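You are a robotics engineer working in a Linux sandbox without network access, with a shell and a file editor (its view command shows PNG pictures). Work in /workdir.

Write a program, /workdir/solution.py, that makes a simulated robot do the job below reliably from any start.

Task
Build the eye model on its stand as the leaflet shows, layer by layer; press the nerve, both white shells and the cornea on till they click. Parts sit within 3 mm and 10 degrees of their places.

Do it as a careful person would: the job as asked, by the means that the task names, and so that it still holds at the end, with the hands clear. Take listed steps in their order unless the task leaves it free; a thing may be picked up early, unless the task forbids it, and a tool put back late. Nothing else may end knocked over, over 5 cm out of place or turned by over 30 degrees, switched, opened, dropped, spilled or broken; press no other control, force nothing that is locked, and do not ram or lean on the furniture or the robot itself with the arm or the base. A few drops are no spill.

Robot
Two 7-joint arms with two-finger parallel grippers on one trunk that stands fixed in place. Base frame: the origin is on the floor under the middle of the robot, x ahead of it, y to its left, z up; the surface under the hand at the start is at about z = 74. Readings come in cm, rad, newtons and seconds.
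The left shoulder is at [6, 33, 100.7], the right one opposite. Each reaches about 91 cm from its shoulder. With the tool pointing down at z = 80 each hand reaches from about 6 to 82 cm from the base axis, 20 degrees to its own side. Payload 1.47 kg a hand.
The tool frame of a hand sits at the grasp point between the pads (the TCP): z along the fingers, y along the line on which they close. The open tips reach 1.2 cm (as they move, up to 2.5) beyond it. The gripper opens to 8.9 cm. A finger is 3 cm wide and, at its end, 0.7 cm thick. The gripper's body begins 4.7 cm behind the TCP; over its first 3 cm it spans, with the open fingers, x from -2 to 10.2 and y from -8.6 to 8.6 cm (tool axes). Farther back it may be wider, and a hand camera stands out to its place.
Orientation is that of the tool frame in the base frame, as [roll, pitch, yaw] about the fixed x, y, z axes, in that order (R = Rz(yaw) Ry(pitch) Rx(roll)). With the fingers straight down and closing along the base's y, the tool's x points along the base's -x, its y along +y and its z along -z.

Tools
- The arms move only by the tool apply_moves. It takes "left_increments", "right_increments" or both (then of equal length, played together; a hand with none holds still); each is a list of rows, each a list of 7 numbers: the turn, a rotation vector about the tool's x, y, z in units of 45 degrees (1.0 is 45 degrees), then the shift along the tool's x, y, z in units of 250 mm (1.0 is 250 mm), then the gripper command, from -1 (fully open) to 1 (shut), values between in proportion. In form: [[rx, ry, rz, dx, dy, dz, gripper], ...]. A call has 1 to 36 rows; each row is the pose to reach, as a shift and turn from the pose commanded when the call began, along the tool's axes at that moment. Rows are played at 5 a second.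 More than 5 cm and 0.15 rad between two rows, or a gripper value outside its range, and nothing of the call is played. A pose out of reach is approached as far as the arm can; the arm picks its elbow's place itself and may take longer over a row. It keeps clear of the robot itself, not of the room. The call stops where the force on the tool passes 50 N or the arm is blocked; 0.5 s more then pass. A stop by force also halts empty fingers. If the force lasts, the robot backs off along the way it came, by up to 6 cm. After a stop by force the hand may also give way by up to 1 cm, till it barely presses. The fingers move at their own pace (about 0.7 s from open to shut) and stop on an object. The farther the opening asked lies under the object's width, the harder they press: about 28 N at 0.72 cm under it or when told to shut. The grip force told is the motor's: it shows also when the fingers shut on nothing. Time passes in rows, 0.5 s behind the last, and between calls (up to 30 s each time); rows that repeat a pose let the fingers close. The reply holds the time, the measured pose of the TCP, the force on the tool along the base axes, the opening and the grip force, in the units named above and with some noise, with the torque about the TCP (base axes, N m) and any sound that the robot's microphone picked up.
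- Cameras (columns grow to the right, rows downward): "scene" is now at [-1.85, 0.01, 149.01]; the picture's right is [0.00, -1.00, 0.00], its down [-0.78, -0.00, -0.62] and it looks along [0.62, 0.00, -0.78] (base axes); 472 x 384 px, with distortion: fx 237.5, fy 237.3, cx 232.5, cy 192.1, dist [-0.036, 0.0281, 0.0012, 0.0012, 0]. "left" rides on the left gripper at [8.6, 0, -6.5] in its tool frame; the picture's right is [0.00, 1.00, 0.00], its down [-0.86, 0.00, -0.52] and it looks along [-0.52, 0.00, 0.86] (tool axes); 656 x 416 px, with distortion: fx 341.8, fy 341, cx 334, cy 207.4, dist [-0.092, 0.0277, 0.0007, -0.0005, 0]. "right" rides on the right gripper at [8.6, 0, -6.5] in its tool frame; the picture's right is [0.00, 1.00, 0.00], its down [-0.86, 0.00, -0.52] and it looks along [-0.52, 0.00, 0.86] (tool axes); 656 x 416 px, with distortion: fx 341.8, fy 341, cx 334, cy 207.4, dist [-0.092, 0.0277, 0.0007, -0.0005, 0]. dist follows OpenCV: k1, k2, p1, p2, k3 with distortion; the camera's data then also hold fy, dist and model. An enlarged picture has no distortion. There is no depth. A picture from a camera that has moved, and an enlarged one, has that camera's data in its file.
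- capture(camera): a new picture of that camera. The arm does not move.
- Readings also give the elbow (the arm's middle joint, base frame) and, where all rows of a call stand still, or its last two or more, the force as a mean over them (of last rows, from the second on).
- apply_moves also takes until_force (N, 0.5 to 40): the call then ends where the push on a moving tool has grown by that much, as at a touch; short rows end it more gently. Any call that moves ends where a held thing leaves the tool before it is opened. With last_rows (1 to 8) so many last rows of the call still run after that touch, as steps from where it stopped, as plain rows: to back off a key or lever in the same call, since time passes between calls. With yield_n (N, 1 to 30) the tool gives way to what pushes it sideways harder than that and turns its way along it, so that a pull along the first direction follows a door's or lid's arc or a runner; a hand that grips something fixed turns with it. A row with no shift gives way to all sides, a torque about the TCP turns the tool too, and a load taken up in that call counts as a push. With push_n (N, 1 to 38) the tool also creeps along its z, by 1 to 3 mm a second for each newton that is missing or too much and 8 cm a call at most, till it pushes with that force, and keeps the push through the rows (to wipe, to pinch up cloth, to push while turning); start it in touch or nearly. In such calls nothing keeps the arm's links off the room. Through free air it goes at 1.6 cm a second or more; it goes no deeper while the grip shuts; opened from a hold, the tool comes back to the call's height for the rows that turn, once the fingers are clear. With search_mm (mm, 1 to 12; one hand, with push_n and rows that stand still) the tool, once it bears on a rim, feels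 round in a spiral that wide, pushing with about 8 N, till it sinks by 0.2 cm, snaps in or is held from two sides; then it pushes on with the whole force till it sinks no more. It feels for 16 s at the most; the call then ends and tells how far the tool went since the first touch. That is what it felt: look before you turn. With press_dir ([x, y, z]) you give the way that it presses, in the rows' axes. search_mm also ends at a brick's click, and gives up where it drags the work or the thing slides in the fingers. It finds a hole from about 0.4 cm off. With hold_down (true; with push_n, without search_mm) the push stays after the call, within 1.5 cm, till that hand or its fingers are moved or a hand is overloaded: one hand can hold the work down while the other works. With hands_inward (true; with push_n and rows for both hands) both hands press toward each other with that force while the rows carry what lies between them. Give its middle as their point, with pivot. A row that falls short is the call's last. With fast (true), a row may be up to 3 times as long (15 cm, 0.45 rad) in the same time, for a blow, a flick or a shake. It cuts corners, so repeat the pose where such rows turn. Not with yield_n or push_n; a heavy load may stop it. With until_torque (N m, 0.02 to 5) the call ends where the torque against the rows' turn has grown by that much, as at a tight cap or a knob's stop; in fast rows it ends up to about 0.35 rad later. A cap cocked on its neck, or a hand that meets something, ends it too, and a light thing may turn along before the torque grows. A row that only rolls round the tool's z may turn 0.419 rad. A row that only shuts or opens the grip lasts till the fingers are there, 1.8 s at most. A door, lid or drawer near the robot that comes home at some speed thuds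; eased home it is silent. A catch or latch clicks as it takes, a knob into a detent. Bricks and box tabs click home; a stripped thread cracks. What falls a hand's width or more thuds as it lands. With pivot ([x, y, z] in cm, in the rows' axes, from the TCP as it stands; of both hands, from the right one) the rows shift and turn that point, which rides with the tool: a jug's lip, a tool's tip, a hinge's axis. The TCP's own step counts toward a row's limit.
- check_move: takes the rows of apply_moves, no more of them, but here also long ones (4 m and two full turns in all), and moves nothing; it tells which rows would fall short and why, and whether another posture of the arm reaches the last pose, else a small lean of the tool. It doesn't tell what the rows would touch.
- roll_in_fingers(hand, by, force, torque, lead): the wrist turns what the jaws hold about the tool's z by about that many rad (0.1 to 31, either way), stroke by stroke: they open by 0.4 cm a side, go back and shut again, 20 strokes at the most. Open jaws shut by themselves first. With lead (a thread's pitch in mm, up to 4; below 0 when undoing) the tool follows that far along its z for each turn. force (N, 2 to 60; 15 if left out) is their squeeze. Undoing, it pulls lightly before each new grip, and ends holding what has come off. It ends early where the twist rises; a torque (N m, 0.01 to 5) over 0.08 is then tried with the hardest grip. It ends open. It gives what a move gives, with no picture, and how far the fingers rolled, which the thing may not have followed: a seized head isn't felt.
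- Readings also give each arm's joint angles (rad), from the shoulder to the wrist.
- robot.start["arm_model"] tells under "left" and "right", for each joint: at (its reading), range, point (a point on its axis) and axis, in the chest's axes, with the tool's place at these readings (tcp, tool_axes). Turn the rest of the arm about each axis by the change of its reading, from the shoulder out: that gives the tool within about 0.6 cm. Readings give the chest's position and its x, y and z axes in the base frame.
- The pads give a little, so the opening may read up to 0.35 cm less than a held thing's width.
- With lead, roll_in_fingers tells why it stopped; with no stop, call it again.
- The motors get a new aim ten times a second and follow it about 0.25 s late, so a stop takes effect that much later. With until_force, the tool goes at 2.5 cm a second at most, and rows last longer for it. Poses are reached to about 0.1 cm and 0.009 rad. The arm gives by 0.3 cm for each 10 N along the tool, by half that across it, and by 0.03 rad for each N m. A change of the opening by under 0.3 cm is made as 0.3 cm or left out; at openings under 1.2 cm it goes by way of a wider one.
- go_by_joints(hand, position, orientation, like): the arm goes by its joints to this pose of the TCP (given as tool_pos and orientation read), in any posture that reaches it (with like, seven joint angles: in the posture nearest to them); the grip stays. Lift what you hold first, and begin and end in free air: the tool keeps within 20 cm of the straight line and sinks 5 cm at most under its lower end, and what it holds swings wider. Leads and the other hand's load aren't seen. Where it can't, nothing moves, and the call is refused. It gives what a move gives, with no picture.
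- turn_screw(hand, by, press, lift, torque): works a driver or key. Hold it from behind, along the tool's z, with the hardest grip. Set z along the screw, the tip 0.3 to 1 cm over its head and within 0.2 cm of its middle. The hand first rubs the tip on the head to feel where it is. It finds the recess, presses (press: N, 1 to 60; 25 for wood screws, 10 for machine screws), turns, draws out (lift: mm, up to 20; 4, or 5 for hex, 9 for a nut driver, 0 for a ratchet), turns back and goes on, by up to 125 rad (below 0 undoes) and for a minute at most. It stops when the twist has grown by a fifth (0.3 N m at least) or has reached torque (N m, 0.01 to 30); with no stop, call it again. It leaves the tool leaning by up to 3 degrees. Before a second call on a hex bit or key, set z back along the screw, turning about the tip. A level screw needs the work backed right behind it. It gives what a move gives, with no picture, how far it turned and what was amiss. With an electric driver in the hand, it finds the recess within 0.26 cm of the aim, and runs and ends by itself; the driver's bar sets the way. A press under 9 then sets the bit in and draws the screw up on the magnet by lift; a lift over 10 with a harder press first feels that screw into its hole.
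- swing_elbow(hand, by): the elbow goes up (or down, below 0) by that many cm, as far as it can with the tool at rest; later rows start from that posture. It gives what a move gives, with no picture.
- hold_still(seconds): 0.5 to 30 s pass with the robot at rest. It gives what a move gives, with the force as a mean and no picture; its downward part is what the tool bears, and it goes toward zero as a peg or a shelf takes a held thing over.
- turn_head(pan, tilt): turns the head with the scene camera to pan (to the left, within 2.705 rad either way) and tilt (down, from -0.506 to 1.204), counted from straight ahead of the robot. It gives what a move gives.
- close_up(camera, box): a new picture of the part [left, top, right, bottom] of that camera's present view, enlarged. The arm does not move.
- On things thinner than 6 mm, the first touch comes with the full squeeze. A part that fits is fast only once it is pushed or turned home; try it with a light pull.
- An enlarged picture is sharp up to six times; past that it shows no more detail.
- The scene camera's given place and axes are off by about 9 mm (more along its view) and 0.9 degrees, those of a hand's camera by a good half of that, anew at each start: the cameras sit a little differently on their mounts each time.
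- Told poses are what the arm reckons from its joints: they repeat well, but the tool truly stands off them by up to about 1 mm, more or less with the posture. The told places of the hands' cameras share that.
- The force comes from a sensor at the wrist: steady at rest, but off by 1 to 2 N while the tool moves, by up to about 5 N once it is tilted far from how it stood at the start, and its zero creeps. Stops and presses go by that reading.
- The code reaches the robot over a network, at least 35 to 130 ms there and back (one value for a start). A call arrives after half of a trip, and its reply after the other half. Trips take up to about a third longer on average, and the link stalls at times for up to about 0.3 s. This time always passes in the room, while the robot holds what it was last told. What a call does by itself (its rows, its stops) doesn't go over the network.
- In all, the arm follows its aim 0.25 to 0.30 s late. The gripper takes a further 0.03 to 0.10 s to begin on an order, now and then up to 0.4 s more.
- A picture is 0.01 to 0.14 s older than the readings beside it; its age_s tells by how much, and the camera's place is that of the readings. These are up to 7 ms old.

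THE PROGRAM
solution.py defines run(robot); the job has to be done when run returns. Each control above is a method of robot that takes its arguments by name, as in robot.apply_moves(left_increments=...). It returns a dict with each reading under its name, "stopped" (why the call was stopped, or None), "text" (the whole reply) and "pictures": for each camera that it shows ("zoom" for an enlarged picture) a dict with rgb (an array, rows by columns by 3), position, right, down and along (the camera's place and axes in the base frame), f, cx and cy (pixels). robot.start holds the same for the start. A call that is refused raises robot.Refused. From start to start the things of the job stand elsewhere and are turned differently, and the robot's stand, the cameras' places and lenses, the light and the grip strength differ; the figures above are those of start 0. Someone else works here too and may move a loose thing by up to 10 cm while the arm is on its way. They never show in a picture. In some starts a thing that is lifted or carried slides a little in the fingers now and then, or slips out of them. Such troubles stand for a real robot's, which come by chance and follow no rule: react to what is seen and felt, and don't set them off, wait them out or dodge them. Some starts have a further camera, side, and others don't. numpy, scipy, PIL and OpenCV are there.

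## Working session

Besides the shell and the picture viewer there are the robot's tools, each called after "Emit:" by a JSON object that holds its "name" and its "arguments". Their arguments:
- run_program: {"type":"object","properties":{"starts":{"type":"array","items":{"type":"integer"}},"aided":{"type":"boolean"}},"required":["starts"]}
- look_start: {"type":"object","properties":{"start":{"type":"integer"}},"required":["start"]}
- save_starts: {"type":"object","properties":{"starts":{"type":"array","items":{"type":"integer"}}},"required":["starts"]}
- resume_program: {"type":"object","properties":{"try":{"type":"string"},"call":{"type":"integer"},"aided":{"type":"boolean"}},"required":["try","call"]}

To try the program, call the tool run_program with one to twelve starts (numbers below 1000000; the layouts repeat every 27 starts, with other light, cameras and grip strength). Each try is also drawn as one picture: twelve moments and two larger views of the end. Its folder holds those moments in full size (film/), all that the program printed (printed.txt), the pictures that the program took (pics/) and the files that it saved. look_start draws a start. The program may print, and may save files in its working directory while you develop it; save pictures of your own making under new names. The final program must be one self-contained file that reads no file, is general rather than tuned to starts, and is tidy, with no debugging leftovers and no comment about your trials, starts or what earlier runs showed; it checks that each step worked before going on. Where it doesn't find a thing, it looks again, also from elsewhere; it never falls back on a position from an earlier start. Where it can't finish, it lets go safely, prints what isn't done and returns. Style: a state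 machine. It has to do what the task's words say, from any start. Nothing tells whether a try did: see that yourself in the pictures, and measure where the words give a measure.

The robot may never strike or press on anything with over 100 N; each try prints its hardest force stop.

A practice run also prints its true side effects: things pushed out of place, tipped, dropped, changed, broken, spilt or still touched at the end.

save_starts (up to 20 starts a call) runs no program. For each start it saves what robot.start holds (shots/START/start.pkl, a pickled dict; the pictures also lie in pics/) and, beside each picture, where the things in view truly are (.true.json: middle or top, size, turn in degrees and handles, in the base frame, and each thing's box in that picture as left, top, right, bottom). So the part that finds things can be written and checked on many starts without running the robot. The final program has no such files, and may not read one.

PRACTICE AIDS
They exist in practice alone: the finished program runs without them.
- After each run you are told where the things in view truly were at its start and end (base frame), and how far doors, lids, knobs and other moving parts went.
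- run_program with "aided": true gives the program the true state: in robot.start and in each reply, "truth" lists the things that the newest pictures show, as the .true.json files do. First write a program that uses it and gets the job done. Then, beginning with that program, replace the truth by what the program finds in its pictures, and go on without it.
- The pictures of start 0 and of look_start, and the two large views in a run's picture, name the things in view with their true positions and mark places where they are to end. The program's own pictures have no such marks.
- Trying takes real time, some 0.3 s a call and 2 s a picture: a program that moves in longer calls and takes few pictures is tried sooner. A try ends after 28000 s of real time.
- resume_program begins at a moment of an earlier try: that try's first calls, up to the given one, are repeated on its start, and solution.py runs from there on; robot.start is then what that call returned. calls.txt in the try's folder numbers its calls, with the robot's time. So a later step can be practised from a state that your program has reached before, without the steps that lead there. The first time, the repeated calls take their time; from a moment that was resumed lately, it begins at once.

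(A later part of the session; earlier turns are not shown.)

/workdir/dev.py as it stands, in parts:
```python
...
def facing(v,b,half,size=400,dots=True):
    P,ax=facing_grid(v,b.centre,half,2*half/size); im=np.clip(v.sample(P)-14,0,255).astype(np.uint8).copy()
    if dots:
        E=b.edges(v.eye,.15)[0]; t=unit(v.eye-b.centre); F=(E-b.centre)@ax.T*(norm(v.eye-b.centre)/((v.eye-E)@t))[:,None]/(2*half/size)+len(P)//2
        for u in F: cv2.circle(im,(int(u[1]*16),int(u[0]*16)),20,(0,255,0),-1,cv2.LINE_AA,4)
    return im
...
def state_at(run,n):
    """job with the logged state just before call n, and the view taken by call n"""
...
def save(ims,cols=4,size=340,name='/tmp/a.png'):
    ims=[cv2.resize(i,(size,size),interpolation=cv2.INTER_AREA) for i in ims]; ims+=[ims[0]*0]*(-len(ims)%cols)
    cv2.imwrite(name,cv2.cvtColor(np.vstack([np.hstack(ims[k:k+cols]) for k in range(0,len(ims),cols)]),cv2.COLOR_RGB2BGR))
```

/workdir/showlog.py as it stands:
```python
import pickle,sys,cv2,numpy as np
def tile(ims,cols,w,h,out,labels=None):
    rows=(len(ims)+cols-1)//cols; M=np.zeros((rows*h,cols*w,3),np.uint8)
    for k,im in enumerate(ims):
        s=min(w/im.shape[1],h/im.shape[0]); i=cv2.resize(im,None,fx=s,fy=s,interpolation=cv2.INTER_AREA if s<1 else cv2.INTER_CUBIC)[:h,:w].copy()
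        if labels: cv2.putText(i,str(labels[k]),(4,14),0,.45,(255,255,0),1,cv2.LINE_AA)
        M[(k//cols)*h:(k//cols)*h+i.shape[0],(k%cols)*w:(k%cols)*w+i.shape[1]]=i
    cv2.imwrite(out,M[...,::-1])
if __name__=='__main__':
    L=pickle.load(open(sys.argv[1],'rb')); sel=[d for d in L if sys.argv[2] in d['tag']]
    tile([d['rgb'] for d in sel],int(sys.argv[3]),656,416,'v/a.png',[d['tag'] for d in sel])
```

Emit:
{"name": "run_program", "arguments": {"starts": [108,110,111,112,113,114,115,117,118,120], "aided": true}}

```text
start 108: the program ran to its end; ended at 386 s after 257 calls; force stops 0; side effects: none; picture: runs/020_start108/film.png
truly, at the start (base frame, cm): model stand middle [50.6, -2.8, 75.2], turned -33.0 degrees; choroid cup middle [64.6, 14.9, 76.4], turned 61.0 degrees; retina cup middle [67.7, -14.4, 75.6], turned 78.0 degrees; vitreous body middle [50.7, -22.5, 76.2], turned -14.0 degrees; model lens middle [50.5, -17.2, 76.0], turned -90.0 degrees; ciliary ring middle [49.4, 21.5, 75.2], turned -62.0 degrees; iris disc middle [57.2, 13.9, 75.8], turned -98.0 degrees; optic nerve middle [59.1, 24.8, 75.6], turned -126.0 degrees; back sclera shell middle [66.4, 24.8, 76.5], turned -161.0 degrees; front sclera shell middle [66.0, -29.2, 75.8], turned 106.0 degrees; cornea middle [51.3, -29.7, 75.5], turned 165.0 degrees; right model board middle [56.7, -21.7, 74.8], turned -90.0 degrees; left model board middle [58.8, 18.2, 74.9], turned -98.0 degrees; orange t-shirt middle [55.2, 43.7, 76.8], its own corners (two of the hem, then the upper outer ends) [[48.9, 45.5, 74.2], [51.7, 36.8, 74.2], [54.8, 34.1, 74.1], [50.8, 51.9, 74.1]], the middle of its top edge [65.1, 41.6, 74.2], 20% lying open; eye model leaflet middle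 [82.0, -6.3, 87.3], turned -93.0 degrees
truly, at the end (base frame, cm): model stand middle [56.5, -2.7, 75.2], turned -31.0 degrees; choroid cup middle [64.6, 14.9, 76.4], turned 61.0 degrees; retina cup middle [67.7, -14.4, 75.6], turned 78.0 degrees; vitreous body middle [50.7, -22.5, 76.2], turned -14.0 degrees; model lens middle [50.5, -17.2, 76.0], turned -90.0 degrees; ciliary ring middle [49.4, 21.5, 75.2], turned -62.0 degrees; iris disc middle [57.2, 13.9, 75.8], turned -98.0 degrees; optic nerve middle [55.7, 96.9, 62.8], turned -97.0 degrees; back sclera shell middle [66.4, 24.8, 76.5], turned -161.0 degrees; front sclera shell middle [66.0, -29.2, 75.8], turned 106.0 degrees; cornea middle [51.3, -29.7, 75.5], turned 165.0 degrees; orange t-shirt middle [55.2, 43.7, 76.8], its own corners (two of the hem, then the upper outer ends) [[48.9, 45.5, 74.2], [51.7, 36.8, 74.2], [54.8, 34.1, 74.1], [50.8, 51.9, 74.1]], the middle of its top edge [65.1, 41.6, 74.2], 20% lying open; right model board middle [56.7, -21.7, 74.8], turned -90.0 degrees; left model board middle [58.8, 18.2, 74.9], turned -98.0 degrees
Not done: the nerve isn't in place; the back shell isn't in place; the choroid isn't in place; the retina isn't in place; the vitreous isn't in place; the lens isn't in place; the ring isn't in place; the iris isn't in place; the front shell isn't in place; the cornea isn't in place.

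start 110: the program ran to its end; ended at 782 s after 682 calls; force stops 0; side effects: none; picture: runs/020_start110/film.png
truly, at the start (base frame, cm): model stand middle [48.7, 11.5, 75.2], turned 87.0 degrees; choroid cup middle [65.8, 23.6, 76.2], turned 81.0 degrees; retina cup middle [67.2, -1.2, 75.7], turned -164.0 degrees; vitreous body middle [56.2, -2.2, 76.2], turned -90.0 degrees; model lens middle [50.5, -2.2, 76.0], turned -90.0 degrees; ciliary ring middle [49.5, 33.4, 75.3], turned 125.0 degrees; iris disc middle [57.6, 25.8, 75.8], turned -81.0 degrees; optic nerve middle [55.6, 29.5, 75.6], turned 169.0 degrees; back sclera shell middle [59.8, 37.5, 76.5], turned 171.0 degrees; front sclera shell middle [60.2, -15.5, 76.1], turned 92.0 degrees; cornea middle [53.5, -8.4, 75.5], turned 40.0 degrees; left model board middle [57.9, 30.4, 74.9], turned -81.0 degrees; right model board middle [56.7, -6.7, 74.8], turned -90.0 degrees
truly, at the end (base frame, cm): model stand middle [48.7, 11.5, 75.2], turned 87.0 degrees; choroid cup middle [48.7, 11.4, 81.8], turned 70.0 degrees; vitreous body middle [48.7, 11.4, 82.4], turned -75.0 degrees; model lens middle [48.7, 11.5, 84.0], turned -77.0 degrees; ciliary ring middle [48.7, 11.4, 84.2], turned 115.0 degrees; iris disc middle [48.7, 11.4, 84.7], turned -89.0 degrees; optic nerve middle [48.7, 11.5, 77.7], turned -110.0 degrees; back sclera shell middle [48.7, 11.5, 81.1], turned 146.0 degrees; front sclera shell middle [48.7, 11.5, 84.1], turned -177.0 degrees; cornea middle [55.0, -22.8, 74.7], turned -121.0 degrees; orange t-shirt middle [55.2, 58.7, 76.8], its own corners (two of the hem, then the upper outer ends) [[48.9, 60.5, 74.2], [51.7, 51.8, 74.2], [54.8, 49.1, 74.1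], [50.8, 66.9, 74.1]], the middle of its top edge [65.1, 56.6, 74.2], 20% lying open; left model board middle [57.9, 30.4, 74.9], turned -81.0 degrees
Not done: the cornea isn't in place.

start 111: the program ran to its end; ended at 542 s after 495 calls; force stops 0; side effects: none; picture: runs/020_start111/film.png
truly, at the start (base frame, cm): model stand middle [60.4, -2.2, 75.2], turned 73.0 degrees; choroid cup middle [75.3, 16.2, 76.2], turned 103.0 degrees; retina cup middle [63.3, -28.8, 76.2], turned 29.0 degrees; vitreous body middle [67.3, -17.1, 76.2], turned -90.0 degrees; model lens middle [61.6, -17.1, 76.0], turned -90.0 degrees; ciliary ring middle [68.0, 21.5, 75.3], turned 67.0 degrees; iris disc middle [66.3, 13.2, 75.8], turned -93.0 degrees; optic nerve middle [59.2, 16.5, 75.6], turned 25.0 degrees; back sclera shell middle [76.6, 25.3, 76.5], turned 72.0 degrees; front sclera shell middle [72.0, -28.9, 76.1], turned -170.0 degrees; cornea middle [65.2, -22.1, 75.5], turned -101.0 degrees; right model board middle [67.8, -21.6, 74.8], turned -90.0 degrees; orange t-shirt middle [65.2, 43.7, 76.8], its own corners (two of the hem, then the upper outer ends) [[58.9, 45.5, 74.2], [61.7, 36.8, 74.2], [64.8, 34.1, 74.1], [60.8, 52.0, 74.1]], the middle of its top edge [75.1, 41.6, 74.2], 20% lying open
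truly, at the end (base frame, cm): model stand middle [60.4, -2.2, 75.2], turned 73.0 degrees; choroid cup middle [60.5, -2.2, 81.8], turned 98.0 degrees; vitreous body middle [60.4, -2.2, 82.4], turned -81.0 degrees; model lens middle [60.4, -2.2, 84.0], turned -79.0 degrees; ciliary ring middle [60.3, -2.2, 84.2], turned 47.0 degrees; iris disc middle [60.4, -2.2, 84.7], turned 162.0 degrees; optic nerve middle [60.4, -2.2, 77.7], turned -146.0 degrees; back sclera shell middle [60.4, -2.2, 81.1], turned 52.0 degrees; front sclera shell middle [60.4, -2.2, 84.1], turned -126.0 degrees; cornea middle [60.4, -2.2, 85.8], turned -91.0 degrees; orange t-shirt middle [65.2, 43.7, 76.8], its own corners (two of the hem, then the upper outer ends) [[58.9, 45.5, 74.2], [61.7, 36.8, 74.2], [64.8, 34.1, 74.1], [60.8, 52.0, 74.1]], the middle of its top edge [75.1, 41.6, 74.2], 20% lying open
The eye model is built.

start 112: the program ran to its end; ended at 549 s after 513 calls; force stops 0; side effects: none; picture: runs/020_start112/film.png
truly, at the start (base frame, cm): model stand middle [55.1, -8.5, 75.2], turned -91.0 degrees; choroid cup middle [55.8, 4.4, 76.2], turned 19.0 degrees; retina cup middle [67.2, -21.8, 76.2], turned -90.0 degrees; vitreous body middle [60.5, -19.3, 76.3], turned 62.0 degrees; model lens middle [55.5, -21.9, 76.0], turned -90.0 degrees; ciliary ring middle [63.7, 17.9, 75.3], turned 66.0 degrees; iris disc middle [62.9, 6.3, 75.8], turned -97.0 degrees; optic nerve middle [58.6, 11.2, 75.6], turned 47.0 degrees; back sclera shell middle [69.7, 2.8, 76.5], turned -51.0 degrees; front sclera shell middle [69.1, -35.1, 75.9], turned -148.0 degrees; cornea middle [54.7, -32.2, 75.7], turned -166.0 degrees; right model board middle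 [61.7, -26.4, 74.8], turned -90.0 degrees; orange t-shirt middle [60.2, 38.7, 76.8], its own corners (two of the hem, then the upper outer ends) [[53.9, 40.5, 74.2], [56.8, 31.8, 74.2], [59.8, 29.1, 74.1], [55.8, 46.9, 74.1]], the middle of its top edge [70.2, 36.6, 74.2], 20% lying open
truly, at the end (base frame, cm): model stand middle [55.1, -8.5, 75.2], turned -91.0 degrees; choroid cup middle [55.1, -8.5, 81.8], turned 15.0 degrees; retina cup middle [55.2, -8.5, 82.1], turned -76.0 degrees; vitreous body middle [55.2, -8.5, 82.4], turned 89.0 degrees; model lens middle [55.1, -8.5, 84.0], turned -78.0 degrees; ciliary ring middle [55.2, -8.6, 84.2], turned 36.0 degrees; iris disc middle [55.2, -8.5, 84.7], turned -109.0 degrees; optic nerve middle [55.1, -8.5, 77.7], turned -169.0 degrees; back sclera shell middle [55.1, -8.5, 81.1], turned -66.0 degrees; front sclera shell middle [55.1, -8.5, 84.1], turned -91.0 degrees; cornea middle [55.1, -8.5, 85.8], turned -143.0 degrees; orange t-shirt middle [60.2, 38.7, 76.8], its own corners (two of the hem, then the upper outer ends) [[53.9, 40.5, 74.2], [56.8, 31.8, 74.2], [59.8, 29.1, 74.1], [55.8, 46.9, 74.1]], the middle of its top edge [70.2, 36.6, 74.2], 20% lying open; right model board middle [61.7, -26.4, 74.8], turned -90.0 degrees
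The eye model is built.

start 113: the program ran to its end; ended at 566 s after 500 calls; force stops 0; side effects: none; picture: runs/020_start113/film.png
truly, at the start (base frame, cm): model stand middle [47.9, 7.0, 75.2], turned 177.0 degrees; choroid cup middle [66.3, 16.9, 75.8], turned -11.0 degrees; retina cup middle [65.1, -11.0, 76.2], turned 46.0 degrees; vitreous body middle [54.6, -2.8, 76.2], turned 15.0 degrees; model lens middle [49.8, -6.3, 76.0], turned -89.0 degrees; ciliary ring middle [53.5, 27.9, 75.3], turned 144.0 degrees; iris disc middle [55.7, 21.8, 75.8], turned -90.0 degrees; optic nerve middle [61.6, 21.7, 75.6], turned -110.0 degrees; back sclera shell middle [65.6, 30.2, 76.5], turned -142.0 degrees; front sclera shell middle [48.9, -13.7, 76.3], turned 78.0 degrees; cornea middle [48.3, -2.7, 75.5], turned -164.0 degrees; left model board middle [56.7, 26.3, 74.9], turned -90.0 degrees; right model board middle [56.1, -10.6, 74.8], turned -89.0 degrees; orange t-shirt middle [55.2, 53.7, 76.8], its own corners (two of the hem, then the upper outer ends) [[48.9, 55.5, 74.2], [51.8, 46.8, 74.2], [54.8, 44.1, 74.1], [50.8, 61.9, 74.1]], the middle of its top edge [65.2, 51.6, 74.2], 20% lying open
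truly, at the end (base frame, cm): model stand middle [47.9, 7.0, 75.2], turned 177.0 degrees; vitreous body middle [47.8, 7.0, 82.4], turned 13.0 degrees; model lens middle [47.8, 7.0, 84.0], turned -66.0 degrees; ciliary ring middle [47.8, 7.1, 84.2], turned 41.0 degrees; iris disc middle [47.8, 7.1, 84.7], turned -116.0 degrees; optic nerve middle [47.9, 7.0, 77.7], turned -19.0 degrees; back sclera shell middle [47.9, 7.0, 81.1], turned -178.0 degrees; front sclera shell middle [47.9, 7.0, 84.1], turned 149.0 degrees; cornea middle [47.9, 7.0, 85.8], turned 62.0 degrees; orange t-shirt middle [55.2, 53.7, 76.8], its own corners (two of the hem, then the upper outer ends) [[48.9, 55.5, 74.2], [51.8, 46.8, 74.2], [54.8, 44.1, 74.1], [50.8, 61.9, 74.1]], the middle of its top edge [65.2, 51.6, 74.2], 20% lying open; left model board middle [56.7, 26.3, 74.9], turned -90.0 degrees
The eye model is built.

start 114: the program ran to its end; ended at 543 s after 507 calls; force stops 0; side effects: none; picture: runs/020_start114/film.png
truly, at the start (base frame, cm): model stand middle [61.1, -9.2, 75.2], turned -17.0 degrees; choroid cup middle [71.0, 6.9, 76.2], turned -98.0 degrees; retina cup middle [68.1, -24.7, 76.2], turned -102.0 degrees; vitreous body middle [62.2, -23.5, 76.2], turned -102.0 degrees; model lens middle [56.6, -22.3, 76.0], turned -102.0 degrees; ciliary ring middle [54.0, 16.9, 75.1], turned 153.0 degrees; iris disc middle [61.9, 8.6, 75.8], turned -98.0 degrees; optic nerve middle [65.5, 0.5, 74.8], turned 89.0 degrees; back sclera shell middle [51.5, 9.3, 75.8], turned 67.0 degrees; front sclera shell middle [64.2, -33.2, 76.1], turned -147.0 degrees; cornea middle [53.8, -27.8, 75.5], turned -96.0 degrees; left model board middle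 [63.5, 12.9, 74.9], turned -98.0 degrees; right model board middle [61.8, -28.0, 74.8], turned -102.0 degrees; orange t-shirt middle [60.2, 38.7, 76.8], its own corners (two of the hem, then the upper outer ends) [[53.9, 40.5, 74.2], [56.8, 31.8, 74.2], [59.8, 29.1, 74.1], [55.8, 46.9, 74.1]], the middle of its top edge [70.2, 36.6, 74.2], 20% lying open
truly, at the end (base frame, cm): model stand middle [61.1, -9.2, 75.2], turned -17.0 degrees; choroid cup middle [61.1, -9.2, 81.8], turned -103.0 degrees; retina cup middle [61.1, -9.2, 82.1], turned -78.0 degrees; vitreous body middle [61.1, -9.2, 82.4], turned -96.0 degrees; model lens middle [61.1, -9.2, 84.0], turned -92.0 degrees; ciliary ring middle [61.1, -9.2, 84.2], turned -18.0 degrees; iris disc middle [61.1, -9.2, 84.7], turned -109.0 degrees; optic nerve middle [61.1, -9.2, 77.7], turned -61.0 degrees; back sclera shell middle [61.1, -9.2, 81.1], turned 128.0 degrees; front sclera shell middle [61.1, -9.2, 84.1], turned -121.0 degrees; cornea middle [61.1, -9.2, 85.8], turned -71.0 degrees; orange t-shirt middle [60.2, 38.7, 76.8], its own corners (two of the hem, then the upper outer ends) [[53.9, 40.5, 74.2], [56.8, 31.8, 74.2], [59.8, 29.1, 74.1], [55.8, 46.9, 74.1]], the middle of its top edge [70.2, 36.6, 74.2], 20% lying open; right model board middle [61.8, -28.0, 74.8], turned -102.0 degrees
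The eye model is built.

start 115: the program ran to its end; ended at 627 s after 537 calls; force stops 0; side effects: none; picture: runs/020_start115/film.png
truly, at the start (base frame, cm): model stand middle [66.7, -6.9, 75.2], turned -108.0 degrees; choroid cup middle [71.7, 6.8, 76.2], turned -90.0 degrees; retina cup middle [75.2, -21.8, 76.2], turned 134.0 degrees; vitreous body middle [67.0, -26.2, 76.2], turned 11.0 degrees; model lens middle [60.5, -22.2, 76.0], turned -90.0 degrees; ciliary ring middle [56.7, 16.0, 75.1], turned -114.0 degrees; iris disc middle [65.7, 6.8, 75.8], turned -90.0 degrees; optic nerve middle [64.5, 18.5, 75.6], turned -59.0 degrees; back sclera shell middle [77.6, 18.9, 75.8], turned -98.0 degrees; front sclera shell middle [76.4, -33.4, 75.9], turned 84.0 degrees; cornea middle [57.3, -33.9, 75.5], turned -64.0 degrees; right model board middle [66.7, -26.7, 74.8], turned -90.0 degrees; left model board middle [66.7, 11.3, 74.9], turned -90.0 degrees; orange t-shirt middle [65.2, 38.7, 76.8], its own corners (two of the hem, then the upper outer ends) [[58.9, 40.5, 74.2], [61.8, 31.8, 74.2], [64.8, 29.1, 74.1], [60.8, 47.0, 74.1]], the middle of its top edge [75.2, 36.6, 74.2], 20% lying open
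truly, at the end (base frame, cm): model stand middle [66.5, -6.7, 75.2], turned -107.0 degrees; choroid cup middle [66.5, -6.7, 81.8], turned -102.0 degrees; retina cup middle [66.5, -6.8, 82.1], turned 126.0 degrees; vitreous body middle [66.5, -6.7, 82.4], turned 36.0 degrees; model lens middle [66.6, -6.7, 84.0], turned -79.0 degrees; ciliary ring middle [66.6, -6.7, 84.2], turned 83.0 degrees; iris disc middle [66.6, -6.7, 84.7], turned -108.0 degrees; optic nerve middle [66.5, -6.7, 77.7], turned -150.0 degrees; back sclera shell middle [66.5, -6.7, 81.1], turned -73.0 degrees; front sclera shell middle [66.5, -6.7, 84.1], turned 104.0 degrees; cornea middle [66.5, -6.7, 85.8], turned -39.0 degrees; orange t-shirt middle [65.2, 38.7, 76.8], its own corners (two of the hem, then the upper outer ends) [[58.9, 40.5, 74.2], [61.8, 31.8, 74.2], [64.8, 29.1, 74.1], [60.8, 47.0, 74.1]], the middle of its top edge [75.2, 36.6, 74.2], 20% lying open; right model board middle [66.7, -26.7, 74.8], turned -90.0 degrees
The eye model is built.

start 117: the program ran to its end; ended at 576 s after 501 calls; force stops 0; side effects: none; picture: runs/020_start117/film.png
truly, at the start (base frame, cm): model stand middle [63.0, 6.8, 75.2], turned -110.0 degrees; choroid cup middle [70.5, 19.4, 76.2], turned -30.0 degrees; retina cup middle [72.2, -9.4, 75.7], turned -64.0 degrees; vitreous body middle [60.9, -9.4, 76.3], turned -116.0 degrees; model lens middle [55.5, -6.8, 76.0], turned -94.0 degrees; ciliary ring middle [55.8, 31.1, 75.3], turned -180.0 degrees; iris disc middle [62.0, 21.9, 75.8], turned -90.0 degrees; optic nerve middle [61.4, 27.2, 75.6], turned -86.0 degrees; back sclera shell middle [70.2, 34.8, 76.5], turned 37.0 degrees; front sclera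 shell middle [65.6, -16.3, 76.1], turned -94.0 degrees; cornea middle [53.1, -18.6, 75.5], turned 146.0 degrees; right model board middle [61.4, -11.8, 74.8], turned -94.0 degrees; left model board middle [63.0, 26.4, 74.9], turned -90.0 degrees
truly, at the end (base frame, cm): model stand middle [63.0, 6.8, 75.2], turned -110.0 degrees; choroid cup middle [63.0, 6.8, 81.8], turned -40.0 degrees; retina cup middle [62.9, 6.8, 82.1], turned 3.0 degrees; model lens middle [62.9, 6.8, 84.0], turned -89.0 degrees; ciliary ring middle [62.9, 6.9, 84.2], turned 37.0 degrees; iris disc middle [63.0, 6.9, 84.7], turned -98.0 degrees; optic nerve middle [63.0, 6.8, 77.7], turned -150.0 degrees; back sclera shell middle [63.0, 6.8, 81.1], turned 12.0 degrees; front sclera shell middle [63.0, 6.8, 84.1], turned -74.0 degrees; cornea middle [63.0, 6.8, 85.8], turned 165.0 degrees; orange t-shirt middle [60.2, 53.7, 76.8], its own corners (two of the hem, then the upper outer ends) [[53.9, 55.5, 74.2], [56.7, 46.8, 74.2], [59.8, 44.1, 74.1], [55.8, 61.9, 74.1]], the middle of its top edge [70.1, 51.6, 74.2], 20% lying open; left model board middle [63.0, 26.4, 74.9], turned -90.0 degrees
The eye model is built.

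start 118: the program ran to its end; ended at 587 s after 524 calls; force stops 0; side effects: none; picture: runs/020_start118/film.png
truly, at the start (base frame, cm): model stand middle [51.8, 8.1, 75.2], turned -110.0 degrees; choroid cup middle [64.9, 19.5, 76.2], turned -174.0 degrees; retina cup middle [48.0, -20.3, 76.2], turned -105.0 degrees; vitreous body middle [66.1, -9.0, 76.2], turned -8.0 degrees; model lens middle [51.5, -7.8, 76.0], turned -100.0 degrees; ciliary ring middle [48.7, 34.6, 75.3], turned -167.0 degrees; iris disc middle [55.0, 22.9, 75.8], turned -88.0 degrees; optic nerve middle [54.6, 28.0, 75.6], turned -72.0 degrees; back sclera shell middle [66.7, 30.0, 75.8], turned 68.0 degrees; front sclera shell middle [56.5, -16.3, 76.1], turned 22.0 degrees; cornea middle [49.1, -11.7, 75.5], turned 3.0 degrees; left model board middle [55.8, 27.5, 74.9], turned -88.0 degrees; right model board middle [56.8, -13.3, 74.8], turned -100.0 degrees; orange t-shirt middle [55.2, 53.7, 76.8], its own corners (two of the hem, then the upper outer ends) [[48.9, 55.5, 74.2], [51.7, 46.8, 74.2], [54.8, 44.1, 74.1], [50.8, 61.9, 74.1]], the middle of its top edge [65.1, 51.6, 74.2], 20% lying open
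truly, at the end (base frame, cm): model stand middle [51.8, 8.1, 75.2], turned -110.0 degrees; choroid cup middle [51.8, 8.1, 81.8], turned 176.0 degrees; retina cup middle [51.8, 8.1, 82.1], turned -74.0 degrees; vitreous body middle [51.8, 8.1, 82.4], turned 22.0 degrees; model lens middle [51.8, 8.1, 84.0], turned -84.0 degrees; ciliary ring middle [51.9, 8.1, 84.2], turned 108.0 degrees; iris disc middle [51.9, 8.1, 84.7], turned -128.0 degrees; back sclera shell middle [51.8, 8.1, 81.1], turned 86.0 degrees; front sclera shell middle [51.8, 8.1, 84.1], turned 67.0 degrees; cornea middle [51.8, 8.1, 85.8], turned 18.0 degrees; orange t-shirt middle [55.2, 53.7, 76.8], its own corners (two of the hem, then the upper outer ends) [[48.9, 55.5, 74.2], [51.7, 46.8, 74.2], [54.8, 44.1, 74.1], [50.8, 61.9, 74.1]], the middle of its top edge [65.1, 51.6, 74.2], 20% lying open; left model board middle [55.8, 27.5, 74.9], turned -88.0 degrees; right model board middle [56.8, -13.3, 74.8], turned -100.0 degrees
The eye model is built.

start 120: the program ran to its end; ended at 893 s after 764 calls; force stops 0; side effects: none; picture: runs/020_start120/film.png
truly, at the start (base frame, cm): model stand middle [48.3, 13.3, 75.2], turned -8.0 degrees; choroid cup middle [59.6, 27.1, 76.2], turned -89.0 degrees; retina cup middle [63.9, 1.1, 76.2], turned -112.0 degrees; vitreous body middle [55.1, -2.8, 76.2], turned -87.0 degrees; model lens middle [49.4, -3.2, 76.0], turned -87.0 degrees; ciliary ring middle [47.0, 40.3, 75.2], turned -93.0 degrees; iris disc middle [53.6, 27.0, 75.8], turned -89.0 degrees; optic nerve middle [51.3, 30.8, 75.6], turned -160.0 degrees; back sclera shell middle [62.4, 37.4, 76.5], turned 65.0 degrees; front sclera shell middle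 [64.7, -8.4, 76.1], turned 118.0 degrees; cornea middle [50.2, -10.9, 75.7], turned -51.0 degrees; left model board middle [54.6, 31.6, 74.9], turned -89.0 degrees; right model board middle [55.9, -7.3, 74.8], turned -87.0 degrees; eye model leaflet middle [80.9, 20.1, 87.3], turned -82.0 degrees; orange t-shirt middle [55.2, 58.7, 76.8], its own corners (two of the hem, then the upper outer ends) [[48.9, 60.5, 74.2], [51.7, 51.8, 74.2], [54.8, 49.1, 74.1], [50.8, 66.9, 74.1]], the middle of its top edge [65.1, 56.6, 74.2], 20% lying open
truly, at the end (base frame, cm): model stand middle [48.3, 13.3, 75.2], turned -8.0 degrees; retina cup middle [48.3, 13.3, 82.1], turned -106.0 degrees; vitreous body middle [48.3, 13.3, 82.4], turned -75.0 degrees; model lens middle [48.4, 13.4, 84.0], turned 29.0 degrees; ciliary ring middle [48.4, 13.5, 84.2], turned -175.0 degrees; iris disc middle [48.4, 13.5, 84.7], turned 163.0 degrees; back sclera shell middle [48.3, 13.3, 81.1], turned 40.0 degrees; front sclera shell middle [48.3, 13.3, 84.1], turned 163.0 degrees; cornea middle [48.3, 13.3, 85.8], turned -36.0 degrees; orange t-shirt middle [55.2, 58.7, 76.8], its own corners (two of the hem, then the upper outer ends) [[48.9, 60.5, 74.2], [51.7, 51.8, 74.2], [54.8, 49.1, 74.1], [50.8, 66.9, 74.1]], the middle of its top edge [65.1, 56.6, 74.2], 20% lying open; left model board middle [54.6, 31.6, 74.9], turned -89.0 degrees
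The eye model is built.
```

```bash
cd /workdir && cat flow.sh && ./flow.sh 020 | cut -c1-600; echo; grep -vE "bear|no reach|boards|found (retina|iris|ring|front|vitreous|lens|cornea|choroid|back)" runs/020_start108/dev.txt | cut -c1-190 | head -50
```

```text
#!/bin/bash
for d in runs/$1_start*; do echo -n "${d#runs/}: "; grep -E ' > |DROPPED|SLIPPED' $d/dev.txt | awk '{if($3==">")printf "%s ",substr($4,1,3); else if($3=="DROPPED") printf "[%s] ",$4; else printf "!"}' | sed 's/cho ins pic car ali low ver acc/./g; s/cho ins pic car ali low pre ver acc/P/g; s/cho ins pic car rel/R/g; s/rec sur rev/S/g'; echo; done
020_start108: beg sur rev R cho ins pic car ali sur rec !sur rev cho sur rev cho sur rev cho sur rev cho sur rev cho sur rev cho 
020_start110: beg sur rev R P P . R . . . . . P cho ins pic car ali car rel cho ins pic car ali car rel cho ins pic car ali car rel cho ins pic car ali car ali low pre ver pre ver pic 
020_start111: beg sur rev P P . . . . . cho ins pic ins pic car ali low ver acc P P cho 
020_start112: beg sur rev P P . . cho ins pic ins sur rev ver acc . . . . P P cho 
020_start113: beg sur rev R P P . . . . . . P P cho 
020_start114: beg sur rev R P P . . . . . . P P cho 
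020_start115: beg sur rev R P P . . . . . . cho ins pic car ali sur car ali low pre ver acc P cho 
020_start117: beg sur rev R P P . . . . . . P P cho 
020_start118: beg sur rev P P . . . . . cho ins pic car rec !sur rev ver acc . P P cho 
020_start120: beg sur rev R P P cho ins pic car ali low ver pre ver acc cho ins pic car ali car rel rec !sur rev ver acc R cho ins sur rev ver acc . . cho ins pic car rec !sur rev ver acc cho ins pic reg sur rev ver acc cho ins pic reg sur rev ver acc . . cho ins pic ins pic car ali low ver acc P P cho 

0 #0 > begin left
4 #2 > survey left
19 #18 model [50.47 -2.74 75.20] 0.76
28 #25 calibrated [8.68 0.30 -7.53] 2 at [50.5 -2.9 75.2] t0 err [-0.11 -0.06 0.00] tilt 0
42 #35 calibrated [9.02 -0.20 -6.73] 3 at [50.6 -2.7 75.2] t0 err [0.02 0.10 -0.00] tilt 0
42 #35 found nerve 0.70 at [59.1 24.7 75.6] t90 err [-0.01 -0.09 0.04] tilt 90
42 #35 > review right
42 #35 > choose right
66 #38 chosen nerve 27.19
66 #38 > inspect left
72 #44 inspect nerve [-0.82 0.57 0.01] 0.85 0.72 at [59.0 24.7 75.6] t89 err [-0.07 -0.07 -0.03] tilt 90
72 #44 > pick left
75 #47 grasp 27.23 [0.22 0.00 1.95] [-1.00 -0.00 -0.00] [-0.01 0.01 -1.00] 154.00 3.00 [0.40 0.44 -0.26 1.95 0.15 0.78 -0.55]
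75 #48 still [-0.01 -0.04 -0.02] 0.82
80 #51 shut [-0.04 0.05 -0.08] 1.51 17.10 [-0.30 -0.20 -0.30]
81 #52 > carry left
81 #53 held [0.27 0.02 1.87] [-1.00 0.00 0.02] along -0.10 0.75 1.51
81 #53 > relay left
89 #57 put down 20.83 [43.03 7.73 74.87] [0.86 0.50 -0.02] drop 0.04 [0.02 -0.01 0.05] [0.00 0.00 -1.00] [0.45 0.30 0.14 2.33 -0.08 0.52 -1.96]
92 #59 > choose left
92 #59 chosen nerve 14.81
92 #59 > inspect left
96 #65 inspect nerve [0.86 0.51 -0.01] 0.81 0.69 at [42.8 7.6 74.8] t90 err [-0.10 -0.03 -0.04] tilt 90
96 #65 > pick left
102 #68 grasp 16.54 [-0.59 0.00 2.68] [-0.57 -0.00 -0.82] [-0.71 -0.42 -0.57] 44.42 3.00 [0.06 0.73 0.24 1.67 0.49 1.50 -2.55]
102 #69 still [0.00 -0.02 -0.06] 0.86
107 #72 shut [0.01 0.02 -0.01] 1.51 18.00 [0.30 0.10 -0.30]
108 #73 > carry left
108 #74 held [-0.59 0.01 2.71] [-0.60 0.01 -0.80] along 0.11 0.80 1.51
112 #77 place 4.69 0.00 [0.51 0.31 -0.80] 85.97 [0.16 0.04 3.39] [1.03 0.48 -0.15 1.91 -0.79 0.84 -1.14]
112 #77 > align left
112 #78 held [-0.60 0.02 2.74] [-0.57 0.02 -0.82] along 0.03 0.77 1.51
112 #79 track [0.51 0.26 1.29] 0.14
112 #79 > survey left
122 #87 > recover left
122 #87 SLIPPED [38.30 45.34 97.35] 1.12
124 #88 > survey left
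151 #117 model [56.46 -2.64 75.16] 0.78
151 #117 found nerve 0.25 False
151 #117 > review left
151 #117 > choose left
151 #117 > survey left
205 #145 model [56.45 -2.64 75.15] 0.76
205 #145 found nerve 0.25 False
205 #145 > review left
205 #145 > choose left
205 #145 > survey left
252 #173 model [56.45 -2.65 75.17] 0.78
252 #173 found nerve 0.25 False
252 #173 > review left
```

```bash
cd /workdir && awk '/chosen cornea/{p=1} p{print}' runs/020_start110/dev.txt | grep -vE "bear|no reach|boards|model|> " | cut -c1-190 | head -70
```

```text
529 #462 chosen cornea 0.81
537 #468 inspect cornea [-0.02 -0.01 1.00] 0.85 0.85 at [53.7 -8.5 75.5] t1 err [0.18 -0.09 0.03] tilt 0
540 #471 grasp 0.48 [0.00 -0.00 2.14] [-0.00 -0.00 -1.00] [0.02 0.01 -1.00] 42.28 4.30 [0.44 0.41 0.04 1.99 -0.02 0.73 -2.39]
540 #472 still [-0.02 0.06 -0.00] 0.89
546 #475 shut [-0.04 -0.02 0.03] 2.88 27.40 [-0.10 0.20 0.50]
547 #477 held [-0.02 0.00 2.19] [-0.03 0.00 -1.00] along 0.00 0.86 2.88
550 #480 place 0.22 0.00 [0.03 0.00 -1.00] 46.59 [0.01 0.01 3.48] [0.69 0.53 0.16 1.48 -0.11 1.12 -2.27]
550 #481 held [-0.02 0.00 2.16] [-0.13 0.01 -0.99] along -0.14 0.65 2.88
550 #482 track [-0.07 0.03 0.04] 0.69
550 #483 guide front shell [0.03 0.02 0.00] [0.01 0.02 0.03] 0.86
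553 #485 held [0.69 -0.01 2.92] [0.56 -0.00 -0.83] along 0.02 0.52 2.88
556 #486 replan 0.00
557 #488 held [0.40 0.12 1.90] [0.03 0.12 -0.99] along -0.58 0.59 2.88
563 #492 put down 6.48 [54.98 -23.05 75.04] [0.04 0.11 0.99] drop 0.19 [-0.01 -0.05 0.18] [0.00 0.00 -1.00] [0.23 0.42 -0.04 2.12 0.03 0.60 -2.45]
566 #494 chosen cornea 1.75
571 #500 inspect cornea [0.01 -0.01 1.00] 0.89 0.89 at [55.4 -23.4 74.7] t1 err [0.18 -0.08 0.04] tilt 0
574 #503 grasp 0.43 [-0.00 0.00 2.14] [0.00 -0.00 -1.00] [-0.01 0.01 -1.00] 40.74 4.30 [0.21 0.35 -0.02 2.10 0.03 0.70 -2.46]
574 #504 still [0.03 0.02 -0.06] 0.90
579 #507 shut [-0.02 0.02 -0.06] 2.88 26.90 [-0.20 -0.10 0.40]
580 #509 held [-0.03 0.01 2.07] [-0.00 0.01 -1.00] along -0.01 0.88 2.88
584 #512 place 1.06 0.12 [0.00 0.01 -1.00] 46.08 [0.16 -0.01 3.59] [0.64 0.55 0.22 1.46 -0.13 1.14 -2.26]
584 #513 held [-0.02 0.00 2.06] [-0.09 -0.01 -1.00] along -0.14 0.65 2.88
584 #514 track [0.03 -0.03 -0.02] 0.68
584 #515 guide front shell [0.01 0.03 0.00] [-0.01 0.02 0.03] 0.86
587 #517 held [0.79 0.00 2.70] [0.55 -0.00 -0.83] along -0.15 0.49 2.88
589 #518 replan 0.00
590 #520 held [0.55 0.15 1.68] [0.06 0.13 -0.99] along -0.60 0.62 2.88
596 #524 put down 6.89 [54.98 -23.10 75.22] [0.01 0.15 0.99] drop 0.33 [-0.02 -0.10 0.32] [0.00 0.00 -1.00] [0.11 0.42 0.08 2.12 -0.07 0.60 -2.38]
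599 #526 chosen cornea 12.10
604 #532 inspect cornea [0.00 -0.00 1.00] 0.89 0.89 at [55.5 -23.6 74.7] t0 err [0.17 -0.16 -0.01] tilt 0
607 #535 grasp 0.39 [0.00 0.00 2.14] [0.00 -0.00 -1.00] [-0.00 0.00 -1.00] 40.68 4.30 [0.04 0.36 0.16 2.10 -0.07 0.70 -2.38]
607 #536 still [0.02 0.06 0.00] 0.91
612 #539 shut [-0.03 0.04 0.06] 2.88 27.40 [0.10 -0.10 0.00]
614 #541 held [0.01 0.01 2.20] [-0.02 0.01 -1.00] along -0.04 0.90 2.88
617 #544 place 0.13 0.00 [0.02 0.01 -1.00] 46.20 [0.11 -0.06 3.65] [0.51 0.55 0.38 1.48 -0.22 1.13 -2.20]
617 #545 held [0.01 0.01 2.19] [-0.11 0.01 -0.99] along -0.15 0.65 2.88
617 #546 track [0.00 0.02 0.03] 0.68
617 #547 guide front shell [0.01 0.02 0.00] [-0.01 0.02 0.04] 0.87
620 #549 held [0.65 0.11 2.88] [-0.91 -0.29 0.31] along 0.02 0.49 2.88
620 #549 replan 1.27
622 #551 held [-0.16 0.00 2.52] [-1.00 0.01 -0.03] along 0.27 0.80 2.88
628 #555 put down 20.74 [55.08 -23.07 75.47] [0.46 -0.77 0.44] drop -0.03 [0.09 -0.09 -0.02] [0.21 -0.37 -0.91] [0.44 0.39 -0.10 2.18 -0.70 0.61 -1.16]
631 #557 chosen cornea 28.88
637 #563 inspect cornea [0.00 -0.01 1.00] 0.90 0.90 at [55.2 -23.0 74.7] t1 err [0.20 -0.18 -0.01] tilt 0
640 #566 grasp 0.44 [-0.00 0.00 2.14] [0.00 0.00 -1.00] [-0.00 0.01 -1.00] 41.19 4.30 [0.09 0.35 0.11 2.10 -0.04 0.70 -2.39]
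640 #567 still [-0.01 0.06 0.00] 0.90
646 #570 shut [0.01 -0.01 -0.04] 2.88 28.10 [0.10 0.20 0.10]
647 #572 held [0.04 0.01 2.03] [-0.02 0.00 -1.00] along -0.12 0.89 2.88
652 #575 place 1.41 0.16 [0.02 0.00 -1.00] 46.23 [-0.16 -0.13 3.70] [0.54 0.55 0.34 1.48 -0.19 1.13 -2.23]
652 #576 held [0.04 0.00 2.01] [-0.10 -0.00 -0.99] along -0.20 0.66 2.88
652 #577 track [-0.02 0.03 -0.04] 0.68
652 #578 guide front shell [0.01 0.03 0.00] [-0.00 0.03 0.03] 0.85
655 #580 held [0.91 0.02 2.65] [0.55 0.00 -0.83] along -0.19 0.55 2.88
657 #581 replan 0.06
658 #583 held [0.40 0.10 1.80] [0.05 0.09 -0.99] along -0.30 0.57 2.88
661 #586 place 49.27 0.50 [-0.05 0.09 -0.99] 43.27 [-0.07 -0.21 3.67] [0.48 0.55 0.36 1.50 -0.10 1.10 -2.31]
661 #587 held [0.23 -0.01 1.79] [0.01 0.09 -1.00] along 0.11 0.54 2.88
661 #588 track [0.02 -0.01 0.02] 0.66
661 #589 guide front shell [-0.00 0.02 0.00] [-0.03 0.02 0.04] 0.86
664 #591 held [1.18 -0.02 2.34] [-0.83 -0.54 0.15] along -0.31 0.50 2.88
671 #594 lowered [0.13 -0.00 0.02] [-0.10 0.30 0.60] False
678 #599 seated [0.07 0.02 0.05] 0.05 False
685 #604 track [-0.03 0.02 -0.01] 0.67
689 #606 touch [-0.02 0.08 0.12] [0.00 0.00 -1.00]
710 #622 pressed [-0.14 -0.14 -0.01] False
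716 #631 track [0.01 0.00 0.05] 0.63
716 #631 verify cornea [0.01 0.18 0.20] 19.80 0.54 0.53 at [48.9 11.6 86.0] t20 err [0.18 -0.21 0.34] tilt 162
716 #631 askew [0.01 0.17 0.20] 20.48 0.52
721 #634 track [-0.05 0.01 -0.05] 0.69
726 #636 touch [0.05 0.05 0.08] [0.00 0.00 -1.00]
```

```bash
cd /workdir && cat > t30.py <<'E'
from dev import *
ims=[]
for run,ns in (('020_start110',(477,481,485,488)),('020_start111',None),('020_start113',None)):
    if ns is None:
        L=[l.split() for l in open(f'runs/{run}/dev.txt')]; k=max(i for i,l in enumerate(L) if l[2:4]==['chosen','cornea']); ns=[int(l[1][1:]) for l in L[k:] if l[2]=='held'][:3]; ns.append(ns[-1])
    for n in ns:
        job,v=state_at(run,n); g=v.tool@job.hand.held; ims.append(facing(v,g,2.6,340,n==ns[0]))
save(ims,4,330)
E
python t30.py; grep -E "SLIPPED|STUCK|replan|askew|felt" runs/020_start1{11,12,15,18,20}/dev.txt | cut -c9-150
```

```text
_start115/dev.txt:201 #147 felt [-0.48 -0.05 0.18] [-0.20 0.30 2.30]
_start118/dev.txt:389 #349 SLIPPED [52.55 11.87 87.16] 1.67
_start120/dev.txt:283 #241 replan 0.91
_start120/dev.txt:287 #246 SLIPPED [61.33 15.43 77.36] 3.56
_start120/dev.txt:502 #418 SLIPPED [48.87 5.92 84.01] 1.45
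_start120/dev.txt:551 #451 STUCK Stuck() None
_start120/dev.txt:598 #486 STUCK Stuck() None
```

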